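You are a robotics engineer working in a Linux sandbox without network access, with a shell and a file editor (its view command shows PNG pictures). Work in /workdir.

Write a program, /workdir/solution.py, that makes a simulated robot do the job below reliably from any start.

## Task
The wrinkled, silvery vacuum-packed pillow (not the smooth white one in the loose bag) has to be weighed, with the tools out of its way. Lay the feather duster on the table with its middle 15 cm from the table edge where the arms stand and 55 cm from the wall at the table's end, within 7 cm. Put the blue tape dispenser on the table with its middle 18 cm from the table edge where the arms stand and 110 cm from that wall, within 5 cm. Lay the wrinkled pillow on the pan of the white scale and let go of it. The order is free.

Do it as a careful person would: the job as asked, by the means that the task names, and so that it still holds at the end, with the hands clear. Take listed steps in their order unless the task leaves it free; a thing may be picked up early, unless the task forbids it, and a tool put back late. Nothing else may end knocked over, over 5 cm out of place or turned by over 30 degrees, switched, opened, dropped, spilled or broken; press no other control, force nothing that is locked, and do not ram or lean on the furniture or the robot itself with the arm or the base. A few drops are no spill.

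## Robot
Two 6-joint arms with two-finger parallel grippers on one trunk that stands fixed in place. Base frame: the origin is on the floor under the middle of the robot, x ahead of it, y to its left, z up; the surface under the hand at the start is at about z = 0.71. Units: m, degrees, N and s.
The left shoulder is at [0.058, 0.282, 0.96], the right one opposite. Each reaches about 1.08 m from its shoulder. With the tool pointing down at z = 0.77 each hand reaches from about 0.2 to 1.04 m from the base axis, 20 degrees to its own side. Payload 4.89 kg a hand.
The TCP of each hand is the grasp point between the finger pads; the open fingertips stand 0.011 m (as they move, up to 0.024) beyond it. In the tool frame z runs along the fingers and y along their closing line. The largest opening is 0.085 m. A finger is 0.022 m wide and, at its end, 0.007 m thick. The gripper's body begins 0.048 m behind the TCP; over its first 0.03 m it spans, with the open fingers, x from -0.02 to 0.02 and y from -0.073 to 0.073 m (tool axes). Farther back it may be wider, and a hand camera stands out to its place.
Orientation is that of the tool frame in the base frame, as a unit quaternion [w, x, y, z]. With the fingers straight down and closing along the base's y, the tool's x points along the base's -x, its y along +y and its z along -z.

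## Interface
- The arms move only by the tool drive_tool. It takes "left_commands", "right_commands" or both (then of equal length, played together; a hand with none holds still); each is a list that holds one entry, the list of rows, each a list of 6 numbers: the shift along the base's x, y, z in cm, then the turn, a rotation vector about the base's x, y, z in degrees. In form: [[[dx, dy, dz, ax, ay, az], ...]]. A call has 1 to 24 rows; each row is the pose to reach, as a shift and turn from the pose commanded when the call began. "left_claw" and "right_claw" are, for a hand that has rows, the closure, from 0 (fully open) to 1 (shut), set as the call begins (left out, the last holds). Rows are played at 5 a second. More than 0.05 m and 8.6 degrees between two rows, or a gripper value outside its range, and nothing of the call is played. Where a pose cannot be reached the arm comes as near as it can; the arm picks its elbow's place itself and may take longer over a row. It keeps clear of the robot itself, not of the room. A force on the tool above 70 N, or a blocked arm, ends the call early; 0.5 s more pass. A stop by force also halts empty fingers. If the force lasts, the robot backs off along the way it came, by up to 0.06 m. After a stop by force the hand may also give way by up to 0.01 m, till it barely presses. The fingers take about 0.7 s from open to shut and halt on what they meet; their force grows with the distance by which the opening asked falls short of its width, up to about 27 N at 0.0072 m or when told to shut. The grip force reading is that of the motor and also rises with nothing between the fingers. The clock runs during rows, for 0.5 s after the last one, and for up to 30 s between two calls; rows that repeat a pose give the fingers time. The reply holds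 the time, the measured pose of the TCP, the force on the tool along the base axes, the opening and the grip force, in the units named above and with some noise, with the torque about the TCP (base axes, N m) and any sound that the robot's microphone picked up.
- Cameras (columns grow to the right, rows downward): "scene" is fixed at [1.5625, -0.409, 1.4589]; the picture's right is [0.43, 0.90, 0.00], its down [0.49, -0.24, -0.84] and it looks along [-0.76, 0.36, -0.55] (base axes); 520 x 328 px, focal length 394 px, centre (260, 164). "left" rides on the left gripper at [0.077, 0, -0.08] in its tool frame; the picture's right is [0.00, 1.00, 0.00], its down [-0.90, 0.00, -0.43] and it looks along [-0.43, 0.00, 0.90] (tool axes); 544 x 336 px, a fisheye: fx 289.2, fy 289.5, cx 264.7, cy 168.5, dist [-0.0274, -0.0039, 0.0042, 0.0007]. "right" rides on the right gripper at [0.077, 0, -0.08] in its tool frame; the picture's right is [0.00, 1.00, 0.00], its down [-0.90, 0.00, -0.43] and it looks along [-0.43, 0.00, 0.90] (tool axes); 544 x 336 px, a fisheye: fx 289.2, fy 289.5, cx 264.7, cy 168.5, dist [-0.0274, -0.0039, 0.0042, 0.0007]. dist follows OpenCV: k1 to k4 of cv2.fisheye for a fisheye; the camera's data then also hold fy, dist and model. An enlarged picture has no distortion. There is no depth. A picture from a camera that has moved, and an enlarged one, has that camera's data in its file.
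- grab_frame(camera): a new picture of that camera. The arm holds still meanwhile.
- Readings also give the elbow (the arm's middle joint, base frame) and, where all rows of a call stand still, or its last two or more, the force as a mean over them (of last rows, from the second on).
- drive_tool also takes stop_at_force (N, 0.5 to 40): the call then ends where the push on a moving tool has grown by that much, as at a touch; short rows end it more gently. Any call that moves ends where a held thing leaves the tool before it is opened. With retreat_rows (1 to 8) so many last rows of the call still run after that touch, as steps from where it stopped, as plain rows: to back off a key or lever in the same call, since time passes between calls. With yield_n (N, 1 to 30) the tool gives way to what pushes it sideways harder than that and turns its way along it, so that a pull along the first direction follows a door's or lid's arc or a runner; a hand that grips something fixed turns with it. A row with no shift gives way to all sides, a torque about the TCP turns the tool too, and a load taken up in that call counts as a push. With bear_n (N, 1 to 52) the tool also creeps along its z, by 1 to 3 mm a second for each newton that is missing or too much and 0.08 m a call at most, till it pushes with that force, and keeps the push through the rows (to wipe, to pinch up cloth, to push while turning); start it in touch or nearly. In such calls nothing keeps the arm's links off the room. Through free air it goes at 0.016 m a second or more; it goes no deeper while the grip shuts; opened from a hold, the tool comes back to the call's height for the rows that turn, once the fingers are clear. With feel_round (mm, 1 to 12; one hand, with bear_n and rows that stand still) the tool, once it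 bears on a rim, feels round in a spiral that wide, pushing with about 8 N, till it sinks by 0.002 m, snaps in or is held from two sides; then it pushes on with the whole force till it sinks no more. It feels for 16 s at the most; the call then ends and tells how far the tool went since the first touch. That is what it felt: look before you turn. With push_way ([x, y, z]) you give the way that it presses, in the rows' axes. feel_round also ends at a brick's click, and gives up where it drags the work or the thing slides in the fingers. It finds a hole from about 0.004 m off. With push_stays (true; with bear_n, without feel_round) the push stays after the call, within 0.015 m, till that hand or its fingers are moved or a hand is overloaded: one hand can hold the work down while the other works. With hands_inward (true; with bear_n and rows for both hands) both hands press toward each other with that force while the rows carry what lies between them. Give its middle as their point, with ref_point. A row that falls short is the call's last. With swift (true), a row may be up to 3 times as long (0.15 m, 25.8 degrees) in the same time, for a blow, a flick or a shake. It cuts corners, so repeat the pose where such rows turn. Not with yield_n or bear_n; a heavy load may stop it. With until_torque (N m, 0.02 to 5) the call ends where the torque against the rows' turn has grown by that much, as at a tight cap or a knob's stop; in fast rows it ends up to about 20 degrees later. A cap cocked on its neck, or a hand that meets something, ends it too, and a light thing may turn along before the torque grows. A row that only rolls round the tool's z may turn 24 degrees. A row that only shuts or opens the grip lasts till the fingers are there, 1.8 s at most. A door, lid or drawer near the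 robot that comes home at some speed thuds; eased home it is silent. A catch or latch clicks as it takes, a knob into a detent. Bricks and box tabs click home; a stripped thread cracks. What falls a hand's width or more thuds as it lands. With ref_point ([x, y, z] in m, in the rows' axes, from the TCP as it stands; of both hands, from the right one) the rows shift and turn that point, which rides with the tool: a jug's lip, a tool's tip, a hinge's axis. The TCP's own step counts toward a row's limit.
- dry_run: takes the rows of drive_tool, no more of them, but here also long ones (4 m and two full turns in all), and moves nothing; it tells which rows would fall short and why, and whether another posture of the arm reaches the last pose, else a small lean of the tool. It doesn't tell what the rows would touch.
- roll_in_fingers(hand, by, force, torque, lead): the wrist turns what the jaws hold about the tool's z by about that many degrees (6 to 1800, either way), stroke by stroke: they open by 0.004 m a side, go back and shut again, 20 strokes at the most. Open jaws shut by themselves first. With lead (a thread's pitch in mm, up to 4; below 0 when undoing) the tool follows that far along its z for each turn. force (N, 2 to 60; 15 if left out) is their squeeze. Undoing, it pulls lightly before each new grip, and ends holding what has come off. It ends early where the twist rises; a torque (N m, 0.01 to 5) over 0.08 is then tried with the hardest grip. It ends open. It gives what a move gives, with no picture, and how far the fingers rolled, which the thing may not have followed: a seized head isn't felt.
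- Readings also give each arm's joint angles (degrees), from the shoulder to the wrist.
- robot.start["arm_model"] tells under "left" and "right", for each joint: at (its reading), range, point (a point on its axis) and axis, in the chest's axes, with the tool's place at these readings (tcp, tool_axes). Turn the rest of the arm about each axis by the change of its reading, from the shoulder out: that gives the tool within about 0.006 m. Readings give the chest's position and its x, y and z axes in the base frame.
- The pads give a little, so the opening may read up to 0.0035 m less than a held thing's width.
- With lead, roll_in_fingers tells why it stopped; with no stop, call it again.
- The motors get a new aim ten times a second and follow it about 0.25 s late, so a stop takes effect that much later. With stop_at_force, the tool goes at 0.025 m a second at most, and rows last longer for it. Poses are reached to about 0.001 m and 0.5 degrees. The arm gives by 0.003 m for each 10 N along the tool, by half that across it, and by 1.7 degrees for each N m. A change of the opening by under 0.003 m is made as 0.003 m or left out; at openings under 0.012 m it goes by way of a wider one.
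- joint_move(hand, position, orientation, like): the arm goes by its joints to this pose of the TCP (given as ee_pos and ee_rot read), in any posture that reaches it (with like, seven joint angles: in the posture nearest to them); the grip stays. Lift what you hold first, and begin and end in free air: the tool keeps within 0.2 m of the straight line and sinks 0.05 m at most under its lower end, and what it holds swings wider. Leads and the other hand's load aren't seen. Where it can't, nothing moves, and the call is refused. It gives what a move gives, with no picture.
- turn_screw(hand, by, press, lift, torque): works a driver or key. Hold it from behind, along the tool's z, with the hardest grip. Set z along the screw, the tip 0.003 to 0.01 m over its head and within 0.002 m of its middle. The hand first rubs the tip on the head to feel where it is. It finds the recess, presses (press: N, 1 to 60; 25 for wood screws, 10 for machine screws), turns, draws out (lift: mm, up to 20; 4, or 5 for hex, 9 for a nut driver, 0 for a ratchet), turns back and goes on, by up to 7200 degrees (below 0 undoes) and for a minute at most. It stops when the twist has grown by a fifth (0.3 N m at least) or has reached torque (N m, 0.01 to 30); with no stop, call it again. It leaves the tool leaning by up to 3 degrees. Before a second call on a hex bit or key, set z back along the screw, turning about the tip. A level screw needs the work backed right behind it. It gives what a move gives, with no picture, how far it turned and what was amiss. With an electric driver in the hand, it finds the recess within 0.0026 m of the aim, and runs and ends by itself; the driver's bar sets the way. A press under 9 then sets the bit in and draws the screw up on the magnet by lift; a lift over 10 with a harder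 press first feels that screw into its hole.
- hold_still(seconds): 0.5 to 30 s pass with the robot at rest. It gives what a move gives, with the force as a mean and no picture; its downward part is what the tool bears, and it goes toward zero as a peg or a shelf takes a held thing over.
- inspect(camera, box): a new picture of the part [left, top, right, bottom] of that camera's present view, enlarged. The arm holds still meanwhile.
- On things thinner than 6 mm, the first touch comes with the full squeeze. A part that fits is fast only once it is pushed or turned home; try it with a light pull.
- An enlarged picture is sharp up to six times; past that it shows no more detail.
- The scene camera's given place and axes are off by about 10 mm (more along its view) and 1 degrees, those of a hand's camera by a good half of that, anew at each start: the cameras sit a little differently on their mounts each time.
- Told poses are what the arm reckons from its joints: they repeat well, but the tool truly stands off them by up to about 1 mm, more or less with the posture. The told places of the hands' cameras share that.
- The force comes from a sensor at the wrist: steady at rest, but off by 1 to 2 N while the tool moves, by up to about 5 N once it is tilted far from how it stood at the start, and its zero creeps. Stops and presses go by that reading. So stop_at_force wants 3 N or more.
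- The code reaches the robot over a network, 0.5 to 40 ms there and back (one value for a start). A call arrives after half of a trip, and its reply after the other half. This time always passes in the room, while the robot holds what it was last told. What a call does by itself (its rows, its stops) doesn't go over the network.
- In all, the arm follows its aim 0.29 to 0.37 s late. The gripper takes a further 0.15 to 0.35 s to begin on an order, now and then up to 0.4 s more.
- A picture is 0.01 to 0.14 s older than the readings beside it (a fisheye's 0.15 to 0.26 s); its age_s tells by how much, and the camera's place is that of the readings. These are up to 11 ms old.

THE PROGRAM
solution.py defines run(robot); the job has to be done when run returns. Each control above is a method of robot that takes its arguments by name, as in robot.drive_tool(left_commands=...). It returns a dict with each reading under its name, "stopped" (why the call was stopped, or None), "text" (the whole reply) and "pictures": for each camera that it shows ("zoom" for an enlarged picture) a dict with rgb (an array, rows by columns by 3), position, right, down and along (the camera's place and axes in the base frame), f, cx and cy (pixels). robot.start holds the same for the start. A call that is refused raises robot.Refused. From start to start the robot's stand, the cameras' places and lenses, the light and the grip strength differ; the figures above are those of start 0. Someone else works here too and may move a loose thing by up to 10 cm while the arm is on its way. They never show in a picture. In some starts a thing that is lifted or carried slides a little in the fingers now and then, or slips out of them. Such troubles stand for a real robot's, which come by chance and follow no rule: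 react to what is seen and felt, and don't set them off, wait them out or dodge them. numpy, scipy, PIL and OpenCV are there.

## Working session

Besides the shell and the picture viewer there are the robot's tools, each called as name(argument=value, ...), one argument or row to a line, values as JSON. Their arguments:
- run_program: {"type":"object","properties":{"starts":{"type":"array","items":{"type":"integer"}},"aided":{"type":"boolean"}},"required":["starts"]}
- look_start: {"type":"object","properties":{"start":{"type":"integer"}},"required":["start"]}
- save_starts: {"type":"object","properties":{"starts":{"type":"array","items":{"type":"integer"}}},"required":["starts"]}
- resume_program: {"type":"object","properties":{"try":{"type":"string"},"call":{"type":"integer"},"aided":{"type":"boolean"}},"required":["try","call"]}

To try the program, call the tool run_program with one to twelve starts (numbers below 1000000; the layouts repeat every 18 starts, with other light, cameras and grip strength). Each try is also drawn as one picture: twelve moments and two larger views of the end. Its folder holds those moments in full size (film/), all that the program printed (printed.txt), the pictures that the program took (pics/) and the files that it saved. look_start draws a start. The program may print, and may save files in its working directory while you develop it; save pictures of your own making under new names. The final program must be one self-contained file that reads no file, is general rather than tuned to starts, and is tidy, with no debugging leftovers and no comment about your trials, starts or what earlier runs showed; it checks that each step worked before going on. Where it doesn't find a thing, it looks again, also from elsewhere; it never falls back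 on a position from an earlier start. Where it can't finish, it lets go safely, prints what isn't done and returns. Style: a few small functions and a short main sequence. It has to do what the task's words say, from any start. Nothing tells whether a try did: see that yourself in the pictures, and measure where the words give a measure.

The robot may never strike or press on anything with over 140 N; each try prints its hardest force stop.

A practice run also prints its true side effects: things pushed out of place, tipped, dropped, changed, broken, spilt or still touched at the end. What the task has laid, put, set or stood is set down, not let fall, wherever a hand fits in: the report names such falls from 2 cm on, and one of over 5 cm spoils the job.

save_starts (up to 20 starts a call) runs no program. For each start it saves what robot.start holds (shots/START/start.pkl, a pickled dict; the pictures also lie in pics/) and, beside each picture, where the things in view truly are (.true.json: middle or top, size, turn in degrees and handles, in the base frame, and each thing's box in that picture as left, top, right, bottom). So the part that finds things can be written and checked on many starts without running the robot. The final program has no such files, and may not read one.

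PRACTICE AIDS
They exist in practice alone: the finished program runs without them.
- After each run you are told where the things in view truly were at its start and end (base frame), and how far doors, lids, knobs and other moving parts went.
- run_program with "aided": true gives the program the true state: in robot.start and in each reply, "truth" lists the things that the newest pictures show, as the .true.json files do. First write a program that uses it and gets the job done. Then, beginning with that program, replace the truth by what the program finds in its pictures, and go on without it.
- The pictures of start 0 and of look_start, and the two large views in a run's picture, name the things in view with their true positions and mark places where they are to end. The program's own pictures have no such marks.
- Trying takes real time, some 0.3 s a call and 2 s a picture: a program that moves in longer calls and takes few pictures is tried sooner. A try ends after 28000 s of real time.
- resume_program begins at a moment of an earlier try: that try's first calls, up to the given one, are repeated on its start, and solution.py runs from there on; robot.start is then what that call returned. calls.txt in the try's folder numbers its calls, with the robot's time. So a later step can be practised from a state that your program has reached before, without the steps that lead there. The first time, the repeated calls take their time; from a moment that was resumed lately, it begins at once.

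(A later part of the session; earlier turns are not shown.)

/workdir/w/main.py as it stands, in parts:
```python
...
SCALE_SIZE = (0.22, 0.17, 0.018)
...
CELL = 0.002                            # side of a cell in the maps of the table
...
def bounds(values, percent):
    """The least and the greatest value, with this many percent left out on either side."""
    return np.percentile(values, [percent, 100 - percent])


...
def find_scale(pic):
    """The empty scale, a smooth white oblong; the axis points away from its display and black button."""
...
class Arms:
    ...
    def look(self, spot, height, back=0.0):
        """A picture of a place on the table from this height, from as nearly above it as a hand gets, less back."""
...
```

```bash
cd /workdir && wc -l w/main.py && cat w/main.py
```

```text
649 w/main.py
"""Weigh the vacuum-packed pillow.

The tape dispenser and the feather duster are carried to their places on the table. Then both hands
press the pillow's ends together till it arches, carry the arch over the scale and let it down on the pan.
Everything is found with the hand cameras. Lengths are in m, angles in degrees, forces in N.
"""
from collections import namedtuple

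import cv2
import numpy as np
from scipy import ndimage
from scipy.spatial.transform import Rotation

Place = namedtuple("Place", "from_edge from_wall tolerance heading")
Tool = namedtuple("Tool", "name place find has_colour grasp level view_height lift")
Table = namedtuple("Table", "corner inward along")
Thing = namedtuple("Thing", "middle axis cells")
Pillow = namedtuple("Pillow", "middle axis cells ends height")
Grasp = namedtuple("Grasp", "position rotation opening widths")

# The job. The headings, taken from the way into the table, keep the tools clear of the pillow.
DUSTER_PLACE = Place(0.15, 0.55, tolerance=0.07, heading=90)
DISPENSER_PLACE = Place(0.18, 1.10, tolerance=0.05, heading=0)

# The things.
TABLE = 0.71
SCALE_SIZE = (0.22, 0.17, 0.018)
PAN_OFFSET = 0.025              # from the scale's middle to where a load goes, away from the display and button
DISPENSER_HEIGHT = 0.06
HUB_OFFSET = 0.032              # from the dispenser's middle back to its hub
HUB_RADIUS = 0.033              # to the middle of the wall that the hub and the tape roll make
DUSTER_LENGTH = 0.427
PILLOW_THICKNESS = 0.058
ARCH_SPAN = 0.435               # between the hands when the pillow stands as an arch
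HELD_PUSH = 2                   # the arch pushes them apart harder than this
FLAT_PUSH = 13                  # a pillow that has not arched pushes harder than this
FREE_SPAN = 0.57                # between the hands when it lies flat and untouched
END_GAPS = {"left": 0.03, "right": 0.045}   # to the hands from its ends as seen; the thin right end looks short
PILLOW_SKEW = 7                 # between its long sides and the line from its twisted tail to its flat end

# The robot.
HANDS = ("left", "right")
SIDE = {"left": 1, "right": -1}
OPENING = 0.085
CAMERA = np.array([0.077, 0, -0.08])    # in the tool frame
WRIST = np.array([0, 0, -0.242])        # in the tool frame
WRIST_LINKS = (0.134, 0.1)              # from the forearm's end: inward, then on to the wrist
REACH = 0.805                           # of the forearm's end, from the arm's base
WALL_GAP = 0.095                        # that the forearm's end keeps, with its housing
CLEAR = 0.95                            # a height of the TCP that clears everything on the table

CELL = 0.002                            # side of a cell in the maps of the table
SIGHT_ERROR = 0.025                     # what a place seen by a hand camera may be off by
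ATTEMPTS = 6
AHEAD, UP = np.array([1.0, 0.0]), np.array([0.0, 0.0, 1.0])


class Unfinished(Exception):
    """A step that cannot be carried out."""


# ---------------------------------------------------------------- pictures to maps

def unit(v):
    return v / np.linalg.norm(v)


def across(v):
    """The level vector a quarter turn to the left of v."""
    return np.array([-v[1], v[0]])


def turned(v, angle):
    return np.cos(np.radians(angle)) * v + np.sin(np.radians(angle)) * across(v)


def blur(image, sigma):
    return cv2.GaussianBlur(image, (0, 0), sigma)


def grid(middle, half_x, half_y):
    """The places (x, y) of a map's cells."""
    xs, ys = (c + np.arange(-h, h, CELL) for c, h in zip(middle, (half_x, half_y)))
    return np.stack(np.meshgrid(xs, ys, indexing="ij"), -1)


def sample(pic, image, places, z):
    """The image's values at these places of the level z, and which of the places are in free view."""
    d = np.dstack([places, np.broadcast_to(z, places.shape[:2])]) - pic["position"]
    x, y, depth = d @ pic["right"], d @ pic["down"], d @ pic["along"]
    if "dist" in pic:
        radius = np.hypot(x, y) + 1e-9
        angle = np.arctan2(radius, depth)
        gain = angle * np.polyval([*pic["dist"][::-1], 1], angle ** 2) / radius
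    else:
        gain = 1 / np.maximum(depth, 1e-6)
    x, y = gain * x, gain * y
    u, v = pic["cx"] + pic["f"] * x, pic["cy"] + pic.get("fy", pic["f"]) * y
    seen = (u > 1) & (v > 1) & (u < image.shape[1] - 2) & (v < image.shape[0] - 2)
    if "dist" in pic:
        seen &= (np.hypot(x, y) < 0.98) & ((y < 0.18) | (abs(x) < 0.26))    # lens rim and open fingers
    return cv2.remap(image, u.astype("f4"), v.astype("f4"), cv2.INTER_LINEAR), seen


def colours(pic):
    """The picture scaled so that the grey table is 1 in every channel."""
    rgb = blur(pic["rgb"].astype("f4"), 0.7)
    grey = (np.ptp(rgb, axis=2) < 0.3 * rgb.max(2)) & (rgb.min(2) > 50)
    return rgb / np.median(rgb[grey] if grey.any() else rgb + 1, axis=0)


def detail(pic):
    """The picture's fine texture, at even contrast."""
    light = np.log(pic["rgb"].astype("f4").mean(2) + 10)
    fine = blur(light, 0.7) - blur(light, 3)
    return fine / np.sqrt(blur(fine ** 2, 3) + 1e-4)


def likeness(a, b):
    """Local correlation of two texture maps."""
    return blur(a * b, 3) / np.sqrt(blur(a * a, 3) * blur(b * b, 3) + 1e-3)


def height_map(pics, places):
    """Height over the table at each place, from the level at which the pictures agree; nan where unknown."""
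    textures, levels = [detail(p) for p in pics], np.arange(-0.024, 0.125, 0.004)
    scores = []
    for level in levels:
        maps, seen = zip(*(sample(p, t, places, TABLE + level) for p, t in zip(pics, textures)))
        agreement = np.mean([likeness(maps[i - 1], maps[i]) for i in range(len(maps))], axis=0)
        scores.append(agreement * np.all(seen, axis=0))
    heights = ndimage.median_filter(levels[np.argmax(scores, axis=0)], 5)
    known = np.max(scores, axis=0) > 0.5
    if known.sum() < 1000:
        return np.full(known.shape, np.nan)
    basis = np.dstack([places, np.ones(known.shape)])
    level = np.percentile(heights[known], 25)
    for margin in (0.015, 0.008, 0.006):
        bare = known & (abs(heights - level) < margin)
        level = basis @ np.linalg.lstsq(basis[bare], heights[bare], rcond=None)[0]
    return np.where(known, heights - level, np.nan)


def patches(mask, least_area, most_area):
    """The connected parts of a map's mask, holes filled, whose area lies in this range; largest first."""
    labels, _ = ndimage.label(ndimage.binary_fill_holes(mask))
    areas = np.bincount(labels.ravel()) * CELL ** 2
    return [labels == i for i in np.argsort(-areas) if i and least_area < areas[i] < most_area]


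def bounds(values, percent):
    """The least and the greatest value, with this many percent left out on either side."""
    return np.percentile(values, [percent, 100 - percent])


def long_axis(points):
    return np.linalg.eigh(np.cov(points.T))[1][:, 1]


# ---------------------------------------------------------------- finding things

def is_grey(view):
    return (np.ptp(view, axis=-1) < 0.25) & (view.min(-1) > 0.45)


def is_teal(view):
    red, green, blue = np.moveaxis(view, -1, 0)
    return (red < 0.7 * green) & (blue > 0.9 * green) & (blue < 1.35 * green) & (green > 0.2)


def is_dark(view):
    return view[..., 1] < 0.4


def straight_border(pic, middle, normals):
    """The sharpest straight border near middle that has the table on its +normal side: a point on it."""
    image, best = colours(pic), (0.15, None)
    offsets, spots = np.arange(-0.2, 0.2, CELL), np.arange(-0.25, 0.25, 0.005)
    for normal in normals:
        places = middle + offsets[:, None, None] * normal + spots[None, :, None] * across(normal)
        view, seen = sample(pic, image, places, TABLE)
        outside, inside = view[:-6], view[6:]
        on_table = seen[:-6] & seen[6:] & is_grey(inside)
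        step = np.median(abs(inside - outside).sum(2) * on_table, axis=1)
        step = ndimage.gaussian_filter1d(step, 2)
        if step.max() > best[0]:
            best = step.max(), middle + offsets[step.argmax() + 3] * normal
    return best[1]


def find_table(left_pic, right_pic):
    """The corner where the near edge meets the wall, with the directions into the table and along the edge."""
    normals = [turned(AHEAD, angle) for angle in range(-10, 11)]
    left, right = (straight_border(pic, pic["position"][:2] - 0.1, normals) for pic in (left_pic, right_pic))
    if left is None or right is None:
        return None
    along = unit(right - left)
    wall = straight_border(left_pic, left + 0.15 * across(along) - 0.45 * along, [along])
    return None if wall is None else Table(left + ((wall - left) @ along) * along, across(along), along)


def find_dispenser(pic):
    """The dispenser, lying on its side; the axis points from the round hub to the nose."""
    places = grid(pic["position"][:2], 0.45, 0.55)
    view, seen = sample(pic, colours(pic), places, DISPENSER.level)
    teal = seen & is_teal(view)
    for body in patches(ndimage.binary_closing(teal, iterations=2), 0.003, 0.014):
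        depth = ndimage.distance_transform_edt(body) * CELL
        hub = places[depth > depth.max() - CELL].mean(0)
        nose = places[body & (np.linalg.norm(places - hub, axis=2) > 0.05)]
        if len(nose) > 50:
            axis = unit(nose.mean(0) - hub)
            return Thing(hub + HUB_OFFSET * axis, axis, places[body & teal])
    return None


def find_duster(pic):
    """The duster by its dark, reddish feathers, which taper toward the handle; the axis points that way."""
    places = grid(pic["position"][:2] + [0.1, 0], 0.45, 0.55)
    view, seen = sample(pic, colours(pic), places, DUSTER.level)
    for feathers in patches(ndimage.binary_opening(seen & is_dark(view)), 0.009, 0.03):
        points, tint = places[feathers], view[feathers]
        axis, centre = long_axis(points), points.mean(0)
        lengthwise = (points - centre) @ axis
        if np.mean(lengthwise ** 3) < 0:
            axis, lengthwise = -axis, -lengthwise
        reddish = np.mean(tint[:, 0] > 1.6 * tint[:, 1])
        around = ndimage.binary_dilation(feathers, iterations=8) & ~ndimage.binary_dilation(feathers, iterations=4)
        on_table = seen[around].mean() > 0.68 and is_grey(view)[around & seen].mean() > 0.85
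        if on_table and 0.17 < np.ptp(lengthwise) < 0.36 and 0.05 < reddish < 0.8:
            return Thing(centre + axis * (np.percentile(lengthwise, 0.5) + DUSTER_LENGTH / 2), axis, points)
    return None


def find_scale(pic):
    """The empty scale, a smooth white oblong; the axis points away from its display and black button."""
    places = grid(pic["position"][:2], 0.45, 0.55)
    view, seen = sample(pic, colours(pic), places, TABLE + SCALE_SIZE[2])
    light = np.log(view.mean(2) + 0.1)
    smooth = seen & (light > 0.15) & (ndimage.gaussian_gradient_magnitude(light, 1) < 0.025)
    for plate in patches(ndimage.binary_opening(smooth, iterations=2), 0.02, 0.045):
        middle, sides, angle = cv2.minAreaRect(places[plate].astype("f4"))
        if np.allclose(sorted(sides)[::-1], np.array(SCALE_SIZE[:2]) - 0.01, atol=0.018):
            middle, axis = np.array(middle), turned(AHEAD, angle + 90 * (sides[1] > sides[0]))
            face = np.all(abs((places - middle) @ np.c_[axis, across(axis)]) < np.array(SCALE_SIZE[:2]) / 2 - 0.01, 2)
            button = places[face][blur(light, 1.5)[face].argmin()]
            return Thing(middle, axis * np.copysign(1, (middle - button) @ axis), places[plate])
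    return None


def find_pillow(pics, near):
    """The pillow as a flat slab in the height map. Its axis points left and runs through the middles of its ends."""
    places = grid(near, 0.3, 0.5)
    heights = height_map(pics, places)
    raised = ndimage.binary_fill_holes(ndimage.binary_closing(heights > 0.035, iterations=2))
    for slab in patches(ndimage.binary_opening(raised, iterations=15), 0.07, 0.18):
        slab = ndimage.binary_dilation(slab, iterations=6) & raised
        points, height = places[slab][::7], np.nanpercentile(heights[slab], 70)
        sides = min((turned(AHEAD, angle) for angle in range(180)), key=lambda a: np.ptp(bounds(points @ across(a), 2)))
        middle, axis = points.mean(0), turned(sides, -PILLOW_SKEW)
        right, left = bounds((points - middle)[abs((points - middle) @ across(axis)) < 0.05] @ axis, 0.5)
        if 0.43 < left - right < 0.57 and height < 0.1:
            return Pillow(middle, axis, points, {"left": left, "right": right}, height)
    return None


# ---------------------------------------------------------------- moving

def stance(heading, pitch):
    """The tool pointing down with its camera behind it, the fingers tipped by pitch toward the level heading."""
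    heading, cos, sin = np.append(heading, 0), np.cos(np.radians(pitch)), np.sin(np.radians(pitch))
    x, z = -cos * heading - sin * UP, sin * heading - cos * UP
    return Rotation.from_matrix(np.column_stack([x, np.cross(z, x), z]))


def carried(pose, start, end, turn):
    """The pose after the place start has gone to end and turned about the upright."""
    spin = Rotation.from_euler("z", turn, degrees=True)
    return spin.apply(pose[0] - [*start, 0]) + [*end, 0], spin * pose[1]


def angle_to_line(axis, line):
    """The smaller turn that lays axis along the line."""
    return (np.degrees(np.arctan2(across(axis) @ line, axis @ line)) + 90) % 180 - 90


class Arms:
    """Both arms, with their newest readings and the table that they work at."""

    def __init__(self, robot):
        self.robot, self.state, self.table = robot, robot.start, None
        chest, model = np.array(robot.start["chest position"]), robot.start["arm_model"]
        self.base = {hand: chest + model[hand]["point"][0] for hand in HANDS}
        self.rest = {hand: (self.base[hand] * [1, y, 1] + [0.38, 0, 0.14], stance(AHEAD, 0))
                     for hand, y in zip(HANDS, (0.7, 1.0))}

    def pose(self, hand):
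        w, x, y, z = self.state[hand + "_ee_rot"]
        return np.array(self.state[hand + "_ee_pos"]), Rotation.from_quat([x, y, z, w])

    def width(self, hand):
        return self.state[hand + "_grip_width"]

    def forearm_end(self, hand, position, rotation):
        wrist, (inward, onward) = position + rotation.apply(WRIST), WRIST_LINKS
        way = (wrist - self.base[hand])[:2]
        swing = np.degrees(np.arcsin(min(inward / np.linalg.norm(way), 1)))
        leftward = np.append(turned(unit(way), 90 + SIDE[hand] * swing), 0)
        return wrist - onward * unit(np.cross(rotation.apply(UP), leftward)) + SIDE[hand] * inward * leftward

    def reaches(self, hand, position, rotation):
        """Whether the arm gets to this pose and stays off the wall."""
        end = self.forearm_end(hand, position, rotation)
        off_wall = (end[:2] - self.table.corner) @ self.table.along > WALL_GAP
        return off_wall and np.linalg.norm(end - self.base[hand]) < REACH

    def leaned(self, hand, position, rotation, limits):
        """The rotation, leaned about the tool's x and y just enough to come down on the position; None if too much."""
< truncated lines 321-336 >
...                 for way in ways.values()))
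            call = {"stop_at_force": touch} if touch else {}
            for hand, way in ways.items():
                call[hand + "_commands"] = [[(way * (i + 1) / rows).tolist() for i in range(min(rows, 24))]]
                if opening is not None:
                    call[hand + "_claw"] = 1 - opening / OPENING
            self.state = self.robot.drive_tool(**call)
            left_over = max(np.linalg.norm(goals[hand][0] - self.pose(hand)[0]) for hand in goals)
            if self.state["stopped"] or left_over > max(rows - 24, 0) * step + 0.015:
                return False
            if rows <= 24:
                return True

    def shift(self, shifts, **options):
        goals = {hand: (self.pose(hand)[0] + by, self.pose(hand)[1]) for hand, by in shifts.items()}
        return self.move(goals, **options)

    def travel(self, goals):
        """Takes the empty hands over everything to their goals; a hand without one goes to rest."""
        low = {hand: CLEAR - self.pose(hand)[0][2] for hand in HANDS}
        if max(low.values()) > 0.02:
            self.shift({hand: by * UP for hand, by in low.items() if by > 0.02})
        if not any(self.move({**self.rest, **goals}, opening=OPENING) for _ in range(2)):
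            raise Unfinished("an arm cannot get to where it is needed")

    def hover(self, goals, height, opening=OPENING):
        """Brings the empty hands down from above to this height over their goals."""
        self.travel({hand: (np.append(spot[:2], CLEAR), rotation) for hand, (spot, rotation) in goals.items()})
        self.move({hand: (spot + height * UP, rotation) for hand, (spot, rotation) in goals.items()}, opening=opening)
        self.wait()

    def descend(self, goals, slack):
        """Lowers the hands gently to their goals. False if one meets something more than slack too early."""
        self.move(goals, step=0.01, touch=5)
        return all(self.pose(hand)[0][2] < position[2] + slack for hand, (position, _) in goals.items())

    def grip(self, hand, opening):
        """Sets the fingers and returns the width at which they come to rest."""
        self.shift({hand: np.zeros(3)}, opening=opening)
        self.wait(1.5)
        return self.width(hand)

    def wait(self, seconds=0.8):
        self.state = self.robot.hold_still(seconds=seconds)

    def forces(self):
        self.wait()
        return {hand: np.array(self.state[hand + "_force"]) for hand in HANDS}

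    def picture(self, camera):
        return self.robot.grab_frame(camera=camera)["pictures"][camera]

    def look(self, spot, height, back=0.0):
        """A picture of a place on the table from this height, from as nearly above it as a hand gets, less back."""
        hand = "left" if spot[1] > 0 else "right"

        def pose_from(distance):
            rotation = stance(AHEAD, np.degrees(np.arctan2(distance, height)) - 14)
            eye = [spot[0] - distance, min(spot[1], self.base["left"][1] - 0.05), TABLE + height]
            return eye - rotation.apply(CAMERA), rotation

        distance = next((d for d in np.arange(0, 0.5, 0.01) if self.reaches(hand, *pose_from(d))), 0.5)
        self.travel({hand: pose_from(distance + back)})
        self.wait()
        return self.picture(hand)


# ---------------------------------------------------------------- looking round

def place_on(table, from_edge, from_wall):
    return table.corner + from_edge * table.inward + from_wall * table.along


def measure_table(arms):
    """Finds the table's near edge and the wall from over the edge."""
    for shift, pitch in ((0, -15), (-0.08, -8), (0.08, -22)):
        arms.travel({hand: (arms.rest[hand][0] + [shift, 0, 0], stance(AHEAD, pitch)) for hand in HANDS})
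        arms.wait()
        table = find_table(*(arms.picture(hand) for hand in HANDS))
        if table:
            return table
    raise Unfinished("the table's edge and the wall are not found")


def search(table, find_at, last_seen):
    """What find_at(spot) finds where the thing was last seen, or else anywhere over the table."""
    spots = [place_on(table, x, y) for y in (0.7, 0.3, 1.05) for x in (0.7, 0.42, 0.15)]
    if last_seen is not None:
        spots = sorted(spots + [last_seen], key=lambda spot: np.linalg.norm(spot - last_seen))
    for spot in spots:
        thing = find_at(spot)
        if thing:
            return thing
    raise Unfinished("it is not found")


def locate_tool(arms, tool, spot):
    """Looks for the tool at this spot, then again from above it till two looks agree."""
    thing = tool.find(arms.look(spot, 0.48))
    for _ in range(3):
        closer = thing and tool.find(arms.look(thing.cells.mean(0), tool.view_height))
        if not closer or np.linalg.norm(closer.middle - thing.middle) < 0.02:
            return closer
        thing = closer
    return thing


def locate_pillow(arms, spot):
    """Finds the pillow in three views of this spot, and again in views of the pillow if it lay off to a side."""
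    for _ in range(2):
        pillow = find_pillow([arms.look(spot, 0.45, back) for back in (0.08, 0.04, 0)], spot)
        if not pillow or np.linalg.norm(pillow.middle - spot) < 0.06:
            break
        spot = pillow.middle
    return pillow


# ---------------------------------------------------------------- the tools

def dispenser_grasp(arms, hand, dispenser, misses):
    """One finger in the hub and one on the tape roll, on the side away from the brake; a little aside after a miss."""
    axis = dispenser.axis
    aside = 0.009 * turned(axis, (0, 180, 90, -90)[misses % 4]) * (misses > 0)
    spot = dispenser.middle - HUB_OFFSET * axis - HUB_RADIUS * across(axis) + aside
    position = np.append(spot, TABLE + DISPENSER_HEIGHT - 0.006)
    rotation = arms.leaned(hand, position, stance(axis * np.copysign(1, axis[0]), 0), (10, 15))
    if rotation is None:
        raise Unfinished("it lies out of reach")
    return Grasp(position, rotation, 0.048, (0.008, 0.024))


def duster_grasp(arms, hand, duster, misses):
    """Across the feathers, as near the middle as the arm reaches; at another part of them after a miss."""
    for offset in np.roll([0.03, 0.06, 0.09, 0.12], -misses):
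        position = np.append(duster.middle - offset * duster.axis, TABLE + 0.03)
        rotation = arms.leaned(hand, position, stance(duster.axis * np.copysign(1, duster.axis[0]), 0), (25, 30))
        if rotation is not None:
            return Grasp(position, rotation, OPENING, (0.018, 0.07))
    raise Unfinished("it lies out of reach")


DISPENSER = Tool("the tape dispenser", DISPENSER_PLACE, find_dispenser, is_teal, dispenser_grasp,
                 level=TABLE + 0.07, view_height=0.32, lift=0.025)
DUSTER = Tool("the feather duster", DUSTER_PLACE, find_duster, is_dark, duster_grasp,
              level=TABLE + 0.02, view_height=0.45, lift=0.1)


def still_there(pic, tool, thing):
    """Whether the picture shows the tool's colour where the tool was found."""
    view, seen = sample(pic, colours(pic), thing.cells[None], tool.level)
    return seen.sum() > 50 and tool.has_colour(view)[seen].mean() > 0.6


def carry_tool(arms, hand, tool, thing, grasp, goal, line):
    """Takes the tool to the goal and lays it along the line, unless it has been moved. False if the grasp misses."""
    pose, (narrowest, widest) = {hand: (grasp.position, grasp.rotation)}, grasp.widths
    arms.hover(pose, 0.1, grasp.opening)
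    if not still_there(arms.picture(hand), tool, thing):
        return True
    if not arms.descend(pose, slack=0.01):
        return False
    try:
        held = narrowest < arms.grip(hand, 0) < widest
        if held and arms.shift({hand: tool.lift * UP}, step=0.02):
            arms.move({hand: carried(arms.pose(hand), thing.middle, goal, angle_to_line(thing.axis, line))}, step=0.03)
        return held
    finally:
        set_down(arms, hand, grasp.opening)


def set_down(arms, hand, opening):
    """Lowers what the hand holds, if anything, till it rests, and lets go."""
    arms.wait()
    if arms.width(hand) > 0.004:
        arms.shift({hand: (TABLE + 0.025 - arms.pose(hand)[0][2]) * UP}, step=0.01, touch=7)
    arms.grip(hand, opening)


def put_away(arms, tool, last_seen=None):
    """Brings the tool to its place, till a look confirms it. Returns where it first lay."""
    goal, line = place_on(arms.table, *tool.place[:2]), turned(arms.table.inward, tool.place.heading)
    sightings, misses = [], 0
    for attempt in range(ATTEMPTS + 1):
        thing = search(arms.table, lambda spot: locate_tool(arms, tool, spot), last_seen)
        sightings.append(thing.middle)
        if np.linalg.norm(thing.middle - goal) < tool.place.tolerance - SIGHT_ERROR:
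            return sightings[0]
        if attempt < ATTEMPTS:
            hand = "left" if thing.middle[1] + goal[1] > 0 else "right"
            if not carry_tool(arms, hand, tool, thing, tool.grasp(arms, hand, thing, misses), goal, line):
                misses += 1
            last_seen = arms.pose(hand)[0][:2]
    raise Unfinished("it could not be brought to its place")


# ---------------------------------------------------------------- the pillow

def cradle_pose(arms, hand, pillow, misses):
    """Open fingers on the table beyond one end (farther after a miss), leaning in under the pillow's rounded edge."""
    spot = pillow.middle + pillow.axis * (pillow.ends[hand] + SIDE[hand] * (END_GAPS[hand] + 0.005 * misses))
    rotation = arms.leaned(hand, np.append(spot, TABLE + 0.025), stance(SIDE[hand] * pillow.axis, -40), (50, 30))
    if rotation is None:
        raise Unfinished("it lies out of reach")
    tips = rotation.apply([[x, y, 0.011] for x in (-0.011, 0.011) for y in (-0.05, 0.05)])
    return np.append(spot, TABLE + 0.004 - tips[:, 2].min()), rotation


def unmoved(before, now, pillow):
    """Whether two pictures of the fixed camera show the same wrinkles on the pillow."""
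    core = pillow.middle + 0.6 * (pillow.cells - pillow.middle)
    same, seen = sample(now, likeness(detail(before), detail(now)), core[None], TABLE + pillow.height)
    return not seen.any() or np.mean(same[seen] > 0.7) > 0.25


def between_hands(arms):
    return (arms.pose("left")[0] + arms.pose("right")[0]) / 2


def set_span(arms, span, hands, **options):
    """Moves these hands evenly inward or outward till the two stand this far apart. False if they are stopped."""
    gap = (arms.pose("right")[0] - arms.pose("left")[0]) * [1, 1, 0]
    return arms.shift({hand: SIDE[hand] * (gap - span * unit(gap)) / len(hands) for hand in hands}, **options)


def pillow_push(arms, empty):
    """The force with which the pillow pushes the hands apart, from their readings now and when empty."""
    leftward, forces = unit(arms.pose("left")[0] - arms.pose("right")[0]), arms.forces()
    return min(SIDE[hand] * (forces[hand] - empty[hand]) @ leftward for hand in HANDS)


def carry_arch(arms, empty, goal, turn):
    """Lifts the arched pillow, takes it to the goal in stages while it is held, and lowers it again."""
    start = between_hands(arms)
    arms.shift({hand: 0.06 * UP for hand in HANDS}, step=0.01)
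    lifted = {hand: arms.pose(hand) for hand in HANDS}
    for part in (1 / 3, 2 / 3, 1):
        stage = start[:2] + part * (goal - start[:2])
        if pillow_push(arms, empty) > HELD_PUSH:
            arms.move({hand: carried(lifted[hand], start[:2], stage, part * turn) for hand in HANDS}, step=0.02)
    if pillow_push(arms, empty) > HELD_PUSH:
        arms.shift({hand: (start[2] + 0.012 - between_hands(arms)[2]) * UP for hand in HANDS}, step=0.008)


def steeper(arms, hand):
    """The hand's pose with its fingers turned most of the way to straight down, if the arm allows it."""
    position, rotation = arms.pose(hand)
    steep = Rotation.from_rotvec(0.75 * np.cross(UP, rotation.apply(UP))) * rotation
    return position, steep if arms.reaches(hand, position, steep) else rotation


def release_pillow(arms):
    """Spreads the hands till the pillow lies flat, then turns the fingertips out from under its edge."""
    for hands in (HANDS, ["right"], ["left"]):
        if set_span(arms, FREE_SPAN, hands, step=0.003):
            break
    arms.move({hand: steeper(arms, hand) for hand in HANDS})


def carry_pillow(arms, pillow, goal, line, misses):
    """Presses the pillow into an arch and carries it to the goal, unless it has been moved. False if the hands miss."""
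    before = arms.picture("scene")
    poses = {hand: cradle_pose(arms, hand, pillow, misses) for hand in HANDS}
    arms.hover(poses, 0.08)
    empty = arms.forces()
    if not unmoved(before, arms.picture("scene"), pillow):
        return True
    if not (arms.descend(poses, slack=0.004) and unmoved(before, arms.picture("scene"), pillow)):
        return False
    try:
        set_span(arms, ARCH_SPAN, HANDS, step=0.005, touch=25)
        arched = HELD_PUSH < pillow_push(arms, empty) < FLAT_PUSH
        if arched:
            carry_arch(arms, empty, goal, angle_to_line(pillow.axis, line))
        return arched
    finally:
        release_pillow(arms)


def weigh_pillow(arms, scale_spot):
    """Lays the pillow on the pan, till a look shows it there, raised by the scale's height."""
    scale = search(arms.table, lambda spot: find_scale(arms.look(spot, 0.4)), scale_spot)
    last_seen, misses = None, 0
    for attempt in range(ATTEMPTS + 1):
        pillow = search(arms.table, lambda spot: locate_pillow(arms, spot), last_seen)
        pan = scale.middle + PAN_OFFSET * scale.axis
        if np.linalg.norm(pillow.middle - pan) < 0.035 and pillow.height > PILLOW_THICKNESS + SCALE_SIZE[2] / 2:
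            return
        if attempt < ATTEMPTS:
            if not carry_pillow(arms, pillow, pan, arms.table.along, misses):
                misses += 1
            last_seen = between_hands(arms)[:2]
            scale = find_scale(arms.look(scale.middle, 0.4)) or scale
    raise Unfinished("it could not be laid on the pan")


# ---------------------------------------------------------------- the job

def do(arms, name, step, *arguments):
    """Runs one step of the job and returns its result, or None after telling why it isn't done."""
    try:
        return step(arms, *arguments)
    except (Unfinished, arms.robot.Refused) as reason:
        print(f"Not done: {name}: {reason}.")
        return None


def run(robot):
    arms = Arms(robot)
    arms.table = do(arms, "the whole job", measure_table)
    if arms.table:
        scale_spot = do(arms, DISPENSER.name, put_away, DISPENSER)
        do(arms, DUSTER.name, put_away, DUSTER)
        do(arms, "the pillow", weigh_pillow, scale_spot)
        for tool in (DISPENSER, DUSTER):    # both must still be in their places at the end
            do(arms, tool.name, put_away, tool, place_on(arms.table, *tool.place[:2]))
    do(arms, "clearing the hands", Arms.travel, {})
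```

```bash
cd /workdir && cat w/t16.py && cat w/dbg.py && cat w/fault.py
```

```text
import sys,os,json; sys.path.insert(0,'w')
import main; from main import *; from off import *; from cache import OFF
from multiprocessing import Pool
np.set_printoptions(precision=3,suppress=True,linewidth=200)
def one(f):
    z=json.load(open(f[:-4]+'.json'))['position'][2]
    if not 1.0<z<1.2: return None
    p=load(f); s=find_scale(p)
    if not s: return None
    off=np.array(OFF[int(f.split('start')[1].split('/')[0])%18])
    places=grid(s.middle,0.15,0.15); view,seen=sample(p,colours(p),places,TABLE+0.018); light=np.log(view.mean(2)+0.1)
    face=np.all(abs((places-s.middle)@np.c_[s.axis,across(s.axis)])<np.array(SCALE_SIZE[:2])/2-0.01,2)
    b=blur(light,1.5)[face]; btn=(places[face][b.argmin()]-s.middle)@np.c_[s.axis,across(s.axis)]
    return f[5:],s.middle-off,z,np.median(b)-b.min(),btn
F=[f for f in sorted(glob.glob('runs/01[34578]*/pics/*.png')+glob.glob('runs/03[12]*/pics/*.png')) if 'scene' not in f and 'zoom' not in f and '/000_' not in f]
with Pool(2) as p: R=[r for r in p.map(one,F,20) if r]
ok=lambda r:np.linalg.norm(r[1]-[0.6,-0.15])<0.04
T=[r for r in R if ok(r)]; print(len(F),len(T),'contrast',np.percentile([r[3] for r in T],[0,2,10,50,100]))
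print('at 0.4:',sum(abs(r[2]-1.11)<0.01 for r in T),np.percentile([r[3] for r in T if abs(r[2]-1.11)<0.01],[0,10,50,100]))
print('button',np.percentile([r[4] for r in T],[0,5,50,95,100],axis=0).T)
for r in R:
    if not ok(r): print(r[0],r[1],round(r[2],2),round(r[3],2),r[4])


_log=open('log.txt','w'); np.set_printoptions(precision=3,suppress=True,linewidth=200)
def _p(*a): _log.write(' '.join(str(x) for x in a)+'\n'); _log.flush()
def _fmt(r):
    if isinstance(r,tuple) and hasattr(r,'_fields'): return ' '.join(f'{k}={np.round(list(v.values()) if isinstance(v,dict) else v,3)}' for k,v in r._asdict().items() if k not in('cells','rotation'))
    return r
def _wrap(n):
    f=globals()[n]
    def g(*a,**k):
        r=f(*a,**k); _p(n,_fmt(r)); return r
    globals()[n]=g
for _n in 'find_table find_dispenser find_duster find_scale find_pillow still_there unmoved pillow_push'.split(): _wrap(_n)
DISPENSER=DISPENSER._replace(find=find_dispenser); DUSTER=DUSTER._replace(find=find_duster)
_mv=Arms.move
def _move(s,goals,**k):
    r=_mv(s,goals,**k); L=s.state
    if not r or min(g[0][2] for g in goals.values())<0.86:
        _p('  t',L['clock'],r,*[f"{h[0]} {np.array(L[h+'_ee_pos'])} F{L[h+'_force']} w{L[h+'_grip_width']}" for h in goals],(L['stopped'] or '')[15:70], '' if r or L['stopped'] else [g[0] for g in goals.values()])
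    return r
Arms.move=_move

# ---- fault harness (development only)
import os,re
_k=int(re.search(r'start(\d+)',os.getcwd()).group(1)); _rng=np.random.default_rng(_k); _n={}
_ct=carry_tool
def carry_tool(arms,hand,tool,thing,grasp,goal,line):
    n=_n[tool.name]=_n.get(tool.name,0)+1
    if tool is DUSTER and n==1:
        d=np.array([[0.0,0.04],[0.05,0.03],[-0.09,0.03],[0.07,-0.02]][_k%4]); _p('MOVE duster',d)
        return _ct(arms,hand,tool,thing,grasp,thing.middle+d,thing.axis)
    if n==1+(tool is DUSTER):
        d=turned(AHEAD,_rng.uniform(0,360))*_rng.uniform(0.015,0.08); _p('STALE',tool.name,d)
        thing=thing._replace(middle=thing.middle+d,cells=thing.cells+d); grasp=tool.grasp(arms,hand,thing,0)
    r=_ct(arms,hand,tool,thing,grasp,goal,line); _p('carry_tool',r); return r
_cp=carry_pillow
def carry_pillow(arms,pillow,goal,line,misses):
    if 'p' in _n: return _cp(arms,pillow,goal,line,misses)
    _n['p']=1; d=np.array([[0.0,0.09],[0.0,-0.1],[-0.05,0.08],[0.04,0.08]][_k%4]); t=_rng.uniform(-8,8)
    _p('MOVE pillow',d,round(t))
    # reach the displaced place with the leans that it needs
    there=pillow._replace(middle=pillow.middle+d,axis=turned(pillow.axis,t)); cp=cradle_pose
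    def pose(arms,hand,pl,m):
        p,r=cp(arms,hand,there,m); return carried((p,r),there.middle,pl.middle,-t) if hand=='left' else cp(arms,hand,pl,m)
    globals()['cradle_pose']=pose; _cp(arms,pillow,there.middle,there.axis,0); globals()['cradle_pose']=cp; return True
```

```bash
cd /workdir && cp w/main.py w/main_v032.py && python3 - <<'E'
s=open('w/main.py').read()
old='''    """The empty scale, a smooth white oblong; the axis points away from its display and black button."""'''
new='''    """The empty scale, an evenly white oblong; the axis points away from its display and black button."""'''
assert old in s; s=s.replace(old,new)
old='''        if np.allclose(sorted(sides)[::-1], np.array(SCALE_SIZE[:2]) - 0.01, atol=0.018):
'''
new='''        even = plate.sum() * CELL ** 2 > 0.7 * np.prod(sides) and np.ptp(bounds(light[plate], 10)) < 0.1
        if even and np.allclose(sorted(sides)[::-1], np.array(SCALE_SIZE[:2]) - 0.01, atol=0.018):
'''
assert old in s; s=s.replace(old,new)
old='''            scale = find_scale(arms.look(scale.middle, 0.4)) or scale
'''
new='''            bare = find_scale(arms.look(scale.middle, 0.4))     # it shows only if the pillow is not on it
            if bare and np.linalg.norm(bare.middle - scale.middle) < 0.15:
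                scale = bare
'''
assert old in s; s=s.replace(old,new)
open('w/main.py','w').write(s)
E
sed -n 312,345p w/main.py; awk 'length>120' w/main.py; OMP_NUM_THREADS=1 python3 w/t16.py
```

```text
    def reaches(self, hand, position, rotation):
        """Whether the arm gets to this pose and stays off the wall."""
        end = self.forearm_end(hand, position, rotation)
        off_wall = (end[:2] - self.table.corner) @ self.table.along > WALL_GAP
        return off_wall and np.linalg.norm(end - self.base[hand]) < REACH

    def leaned(self, hand, position, rotation, limits):
        """The rotation, leaned about the tool's x and y just enough to come down on the position; None if too much."""
        leans = [(x, y) for x in np.linspace(-1, 1, 21) for y in np.linspace(-1, 1, 21)]
        for lean in sorted(leans, key=np.linalg.norm):
            trial = rotation * Rotation.from_euler("XY", np.multiply(lean, limits), degrees=True)
            if all(self.reaches(hand, np.append(position[:2], z), trial) for z in (position[2], CLEAR)):
                return trial
        return None

    def move(self, goals, step=0.04, opening=None, touch=None):
        """Takes the hands straight to their goals (position, rotation). False if they are stopped on the way."""
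        while True:
            ways = {}
            for hand, (position, rotation) in goals.items():
                here, facing = self.pose(hand)
                ways[hand] = np.r_[100 * (position - here), (rotation * facing.inv()).as_rotvec(degrees=True)]
            rows = 1 + int(max(max(np.linalg.norm(way[:3]) / (100 * step), np.linalg.norm(way[3:]) / 7)
                               for way in ways.values()))
            call = {"stop_at_force": touch} if touch else {}
            for hand, way in ways.items():
                call[hand + "_commands"] = [[(way * (i + 1) / rows).tolist() for i in range(min(rows, 24))]]
                if opening is not None:
                    call[hand + "_claw"] = 1 - opening / OPENING
            self.state = self.robot.drive_tool(**call)
            left_over = max(np.linalg.norm(goals[hand][0] - self.pose(hand)[0]) for hand in goals)
            if self.state["stopped"] or left_over > max(rows - 24, 0) * step + 0.015:
                return False
            if rows <= 24:
1539 104 contrast [0.475 0.527 0.613 0.68  1.484]
at 0.4: 65 [0.572 0.613 0.671 0.759]
button [[-0.098 -0.091 -0.086 -0.082 -0.002]
 [-0.074 -0.058 -0.05  -0.01  -0.006]]
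```

```bash
cd /workdir && cat w/main.py w/dbg.py w/fault.py > solution.py && python3 -c "import ast;ast.parse(open('solution.py').read())"
```

```text
(no output)
```

run_program(
  starts=[131],
  aided=true,
)

```text
start 131: the program ran to its end; ended at 288 s after 183 calls; force stops 0; side effects: none; picture: runs/033_start131/film.png
truly, at the start (base frame, m): feather duster middle [0.98, 0.386, 0.727], turned -170.0 degrees; packing table back strip top [0.365, -0.25, 0.71], turned 90.0 degrees; tape dispenser middle [0.586, -0.152, 0.758], turned 90.0 degrees; vacuum-packed pillow middle [0.92, -0.059, 0.74]; parcel scale pan top [0.618, -0.15, 0.728], turned -90.0 degrees; packing tape roll middle [0.55, 0.3, 0.734], turned 90.0 degrees; tape brake middle [0.622, -0.189, 0.758], turned to -0.0 degrees (shut 0.0, open 2.0); packing tape roll middle [0.618, -0.15, 0.758], turned to 0.0 degrees (shut 0.0, open 360.0); packing tape roll middle [0.555, 0.44, 0.734], turned 90.0 degrees; parcel scale tare button middle [0.514, -0.205, 0.729], slid to -0.0 (shut 0.0, open 0.002); parcel scale middle [0.6, -0.15, 0.719], turned -90.0 degrees; shipping label middle [0.55, 0.14, 0.71], turned -98.0 degrees; bag bundle middle [0.819, 0.548, 0.78]
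truly, at the end (base frame, m): feather duster middle [0.386, 0.064, 0.727], turned -92.0 degrees; packing table back strip top [0.365, -0.25, 0.71], turned 90.0 degrees; tape dispenser middle [0.409, -0.511, 0.74], turned 82.0 degrees; vacuum-packed pillow middle [0.619, -0.146, 0.756]; parcel scale pan top [0.618, -0.15, 0.728], turned -90.0 degrees; packing tape roll middle [0.441, -0.513, 0.74], turned to 1.2 degrees (shut 0.0, open 360.0); packing tape roll middle [0.55, 0.3, 0.734], turned 90.0 degrees; tape brake middle [0.44, -0.553, 0.74], turned to -0.0 degrees (shut 0.0, open 2.0); packing tape roll middle [0.555, 0.44, 0.734], turned 90.0 degrees; shipping label middle [0.55, 0.14, 0.71], turned -98.0 degrees; parcel scale tare button middle [0.514, -0.205, 0.729], slid to -0.0 (shut 0.0, open 0.002)
truly, parts that move: tape brake turns from 0 (shut) to 2 (open) degrees: -0 at the start, -0 to -0 on the way, -0 at the end; packing tape roll turns from 0 (shut) to 360 (open) degrees: 0 at the start, 0 to 0 on the way, 0 at the end; parcel scale tare button slides from 0 (shut) to 2 (open) mm: -0 at the start, -0 to -0 on the way, -0 at the end; packing tape roll turns from 0 (shut) to 360 (open) degrees: 1.4 at the start, 1.4 to 1.4 on the way, 1.4 at the end; packing tape roll turns from 0 (shut) to 360 (open) degrees: 1.4 at the start, 1.4 to 1.4 on the way, 1.4 at the end; packing tape roll turns from 0 (shut) to 360 (open) degrees: 1.2 at the start, 1.2 to 1.2 on the way, 1.2 at the end; packing tape roll turns from 0 (shut) to 360 (open) degrees: 1.2 at the start, 1.2 to 1.2 on the way, 1.2 at the end; packing tape roll turns from 0 (shut) to 360 (open) degrees: 1.2 at the start, 1.2 to 1.2 on the way, 1.2 at the end
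```

```bash
cd /workdir && cp w/main.py solution.py && python3 -m pyflakes solution.py 2>&1 | head; grep -n "open(\|truth\|print(" solution.py; md5sum solution.py
```

```text
python3.13: No module named pyflakes
639:        print(f"Not done: {name}: {reason}.")
be0363e46540ca06da820fb38060b899  solution.py
```

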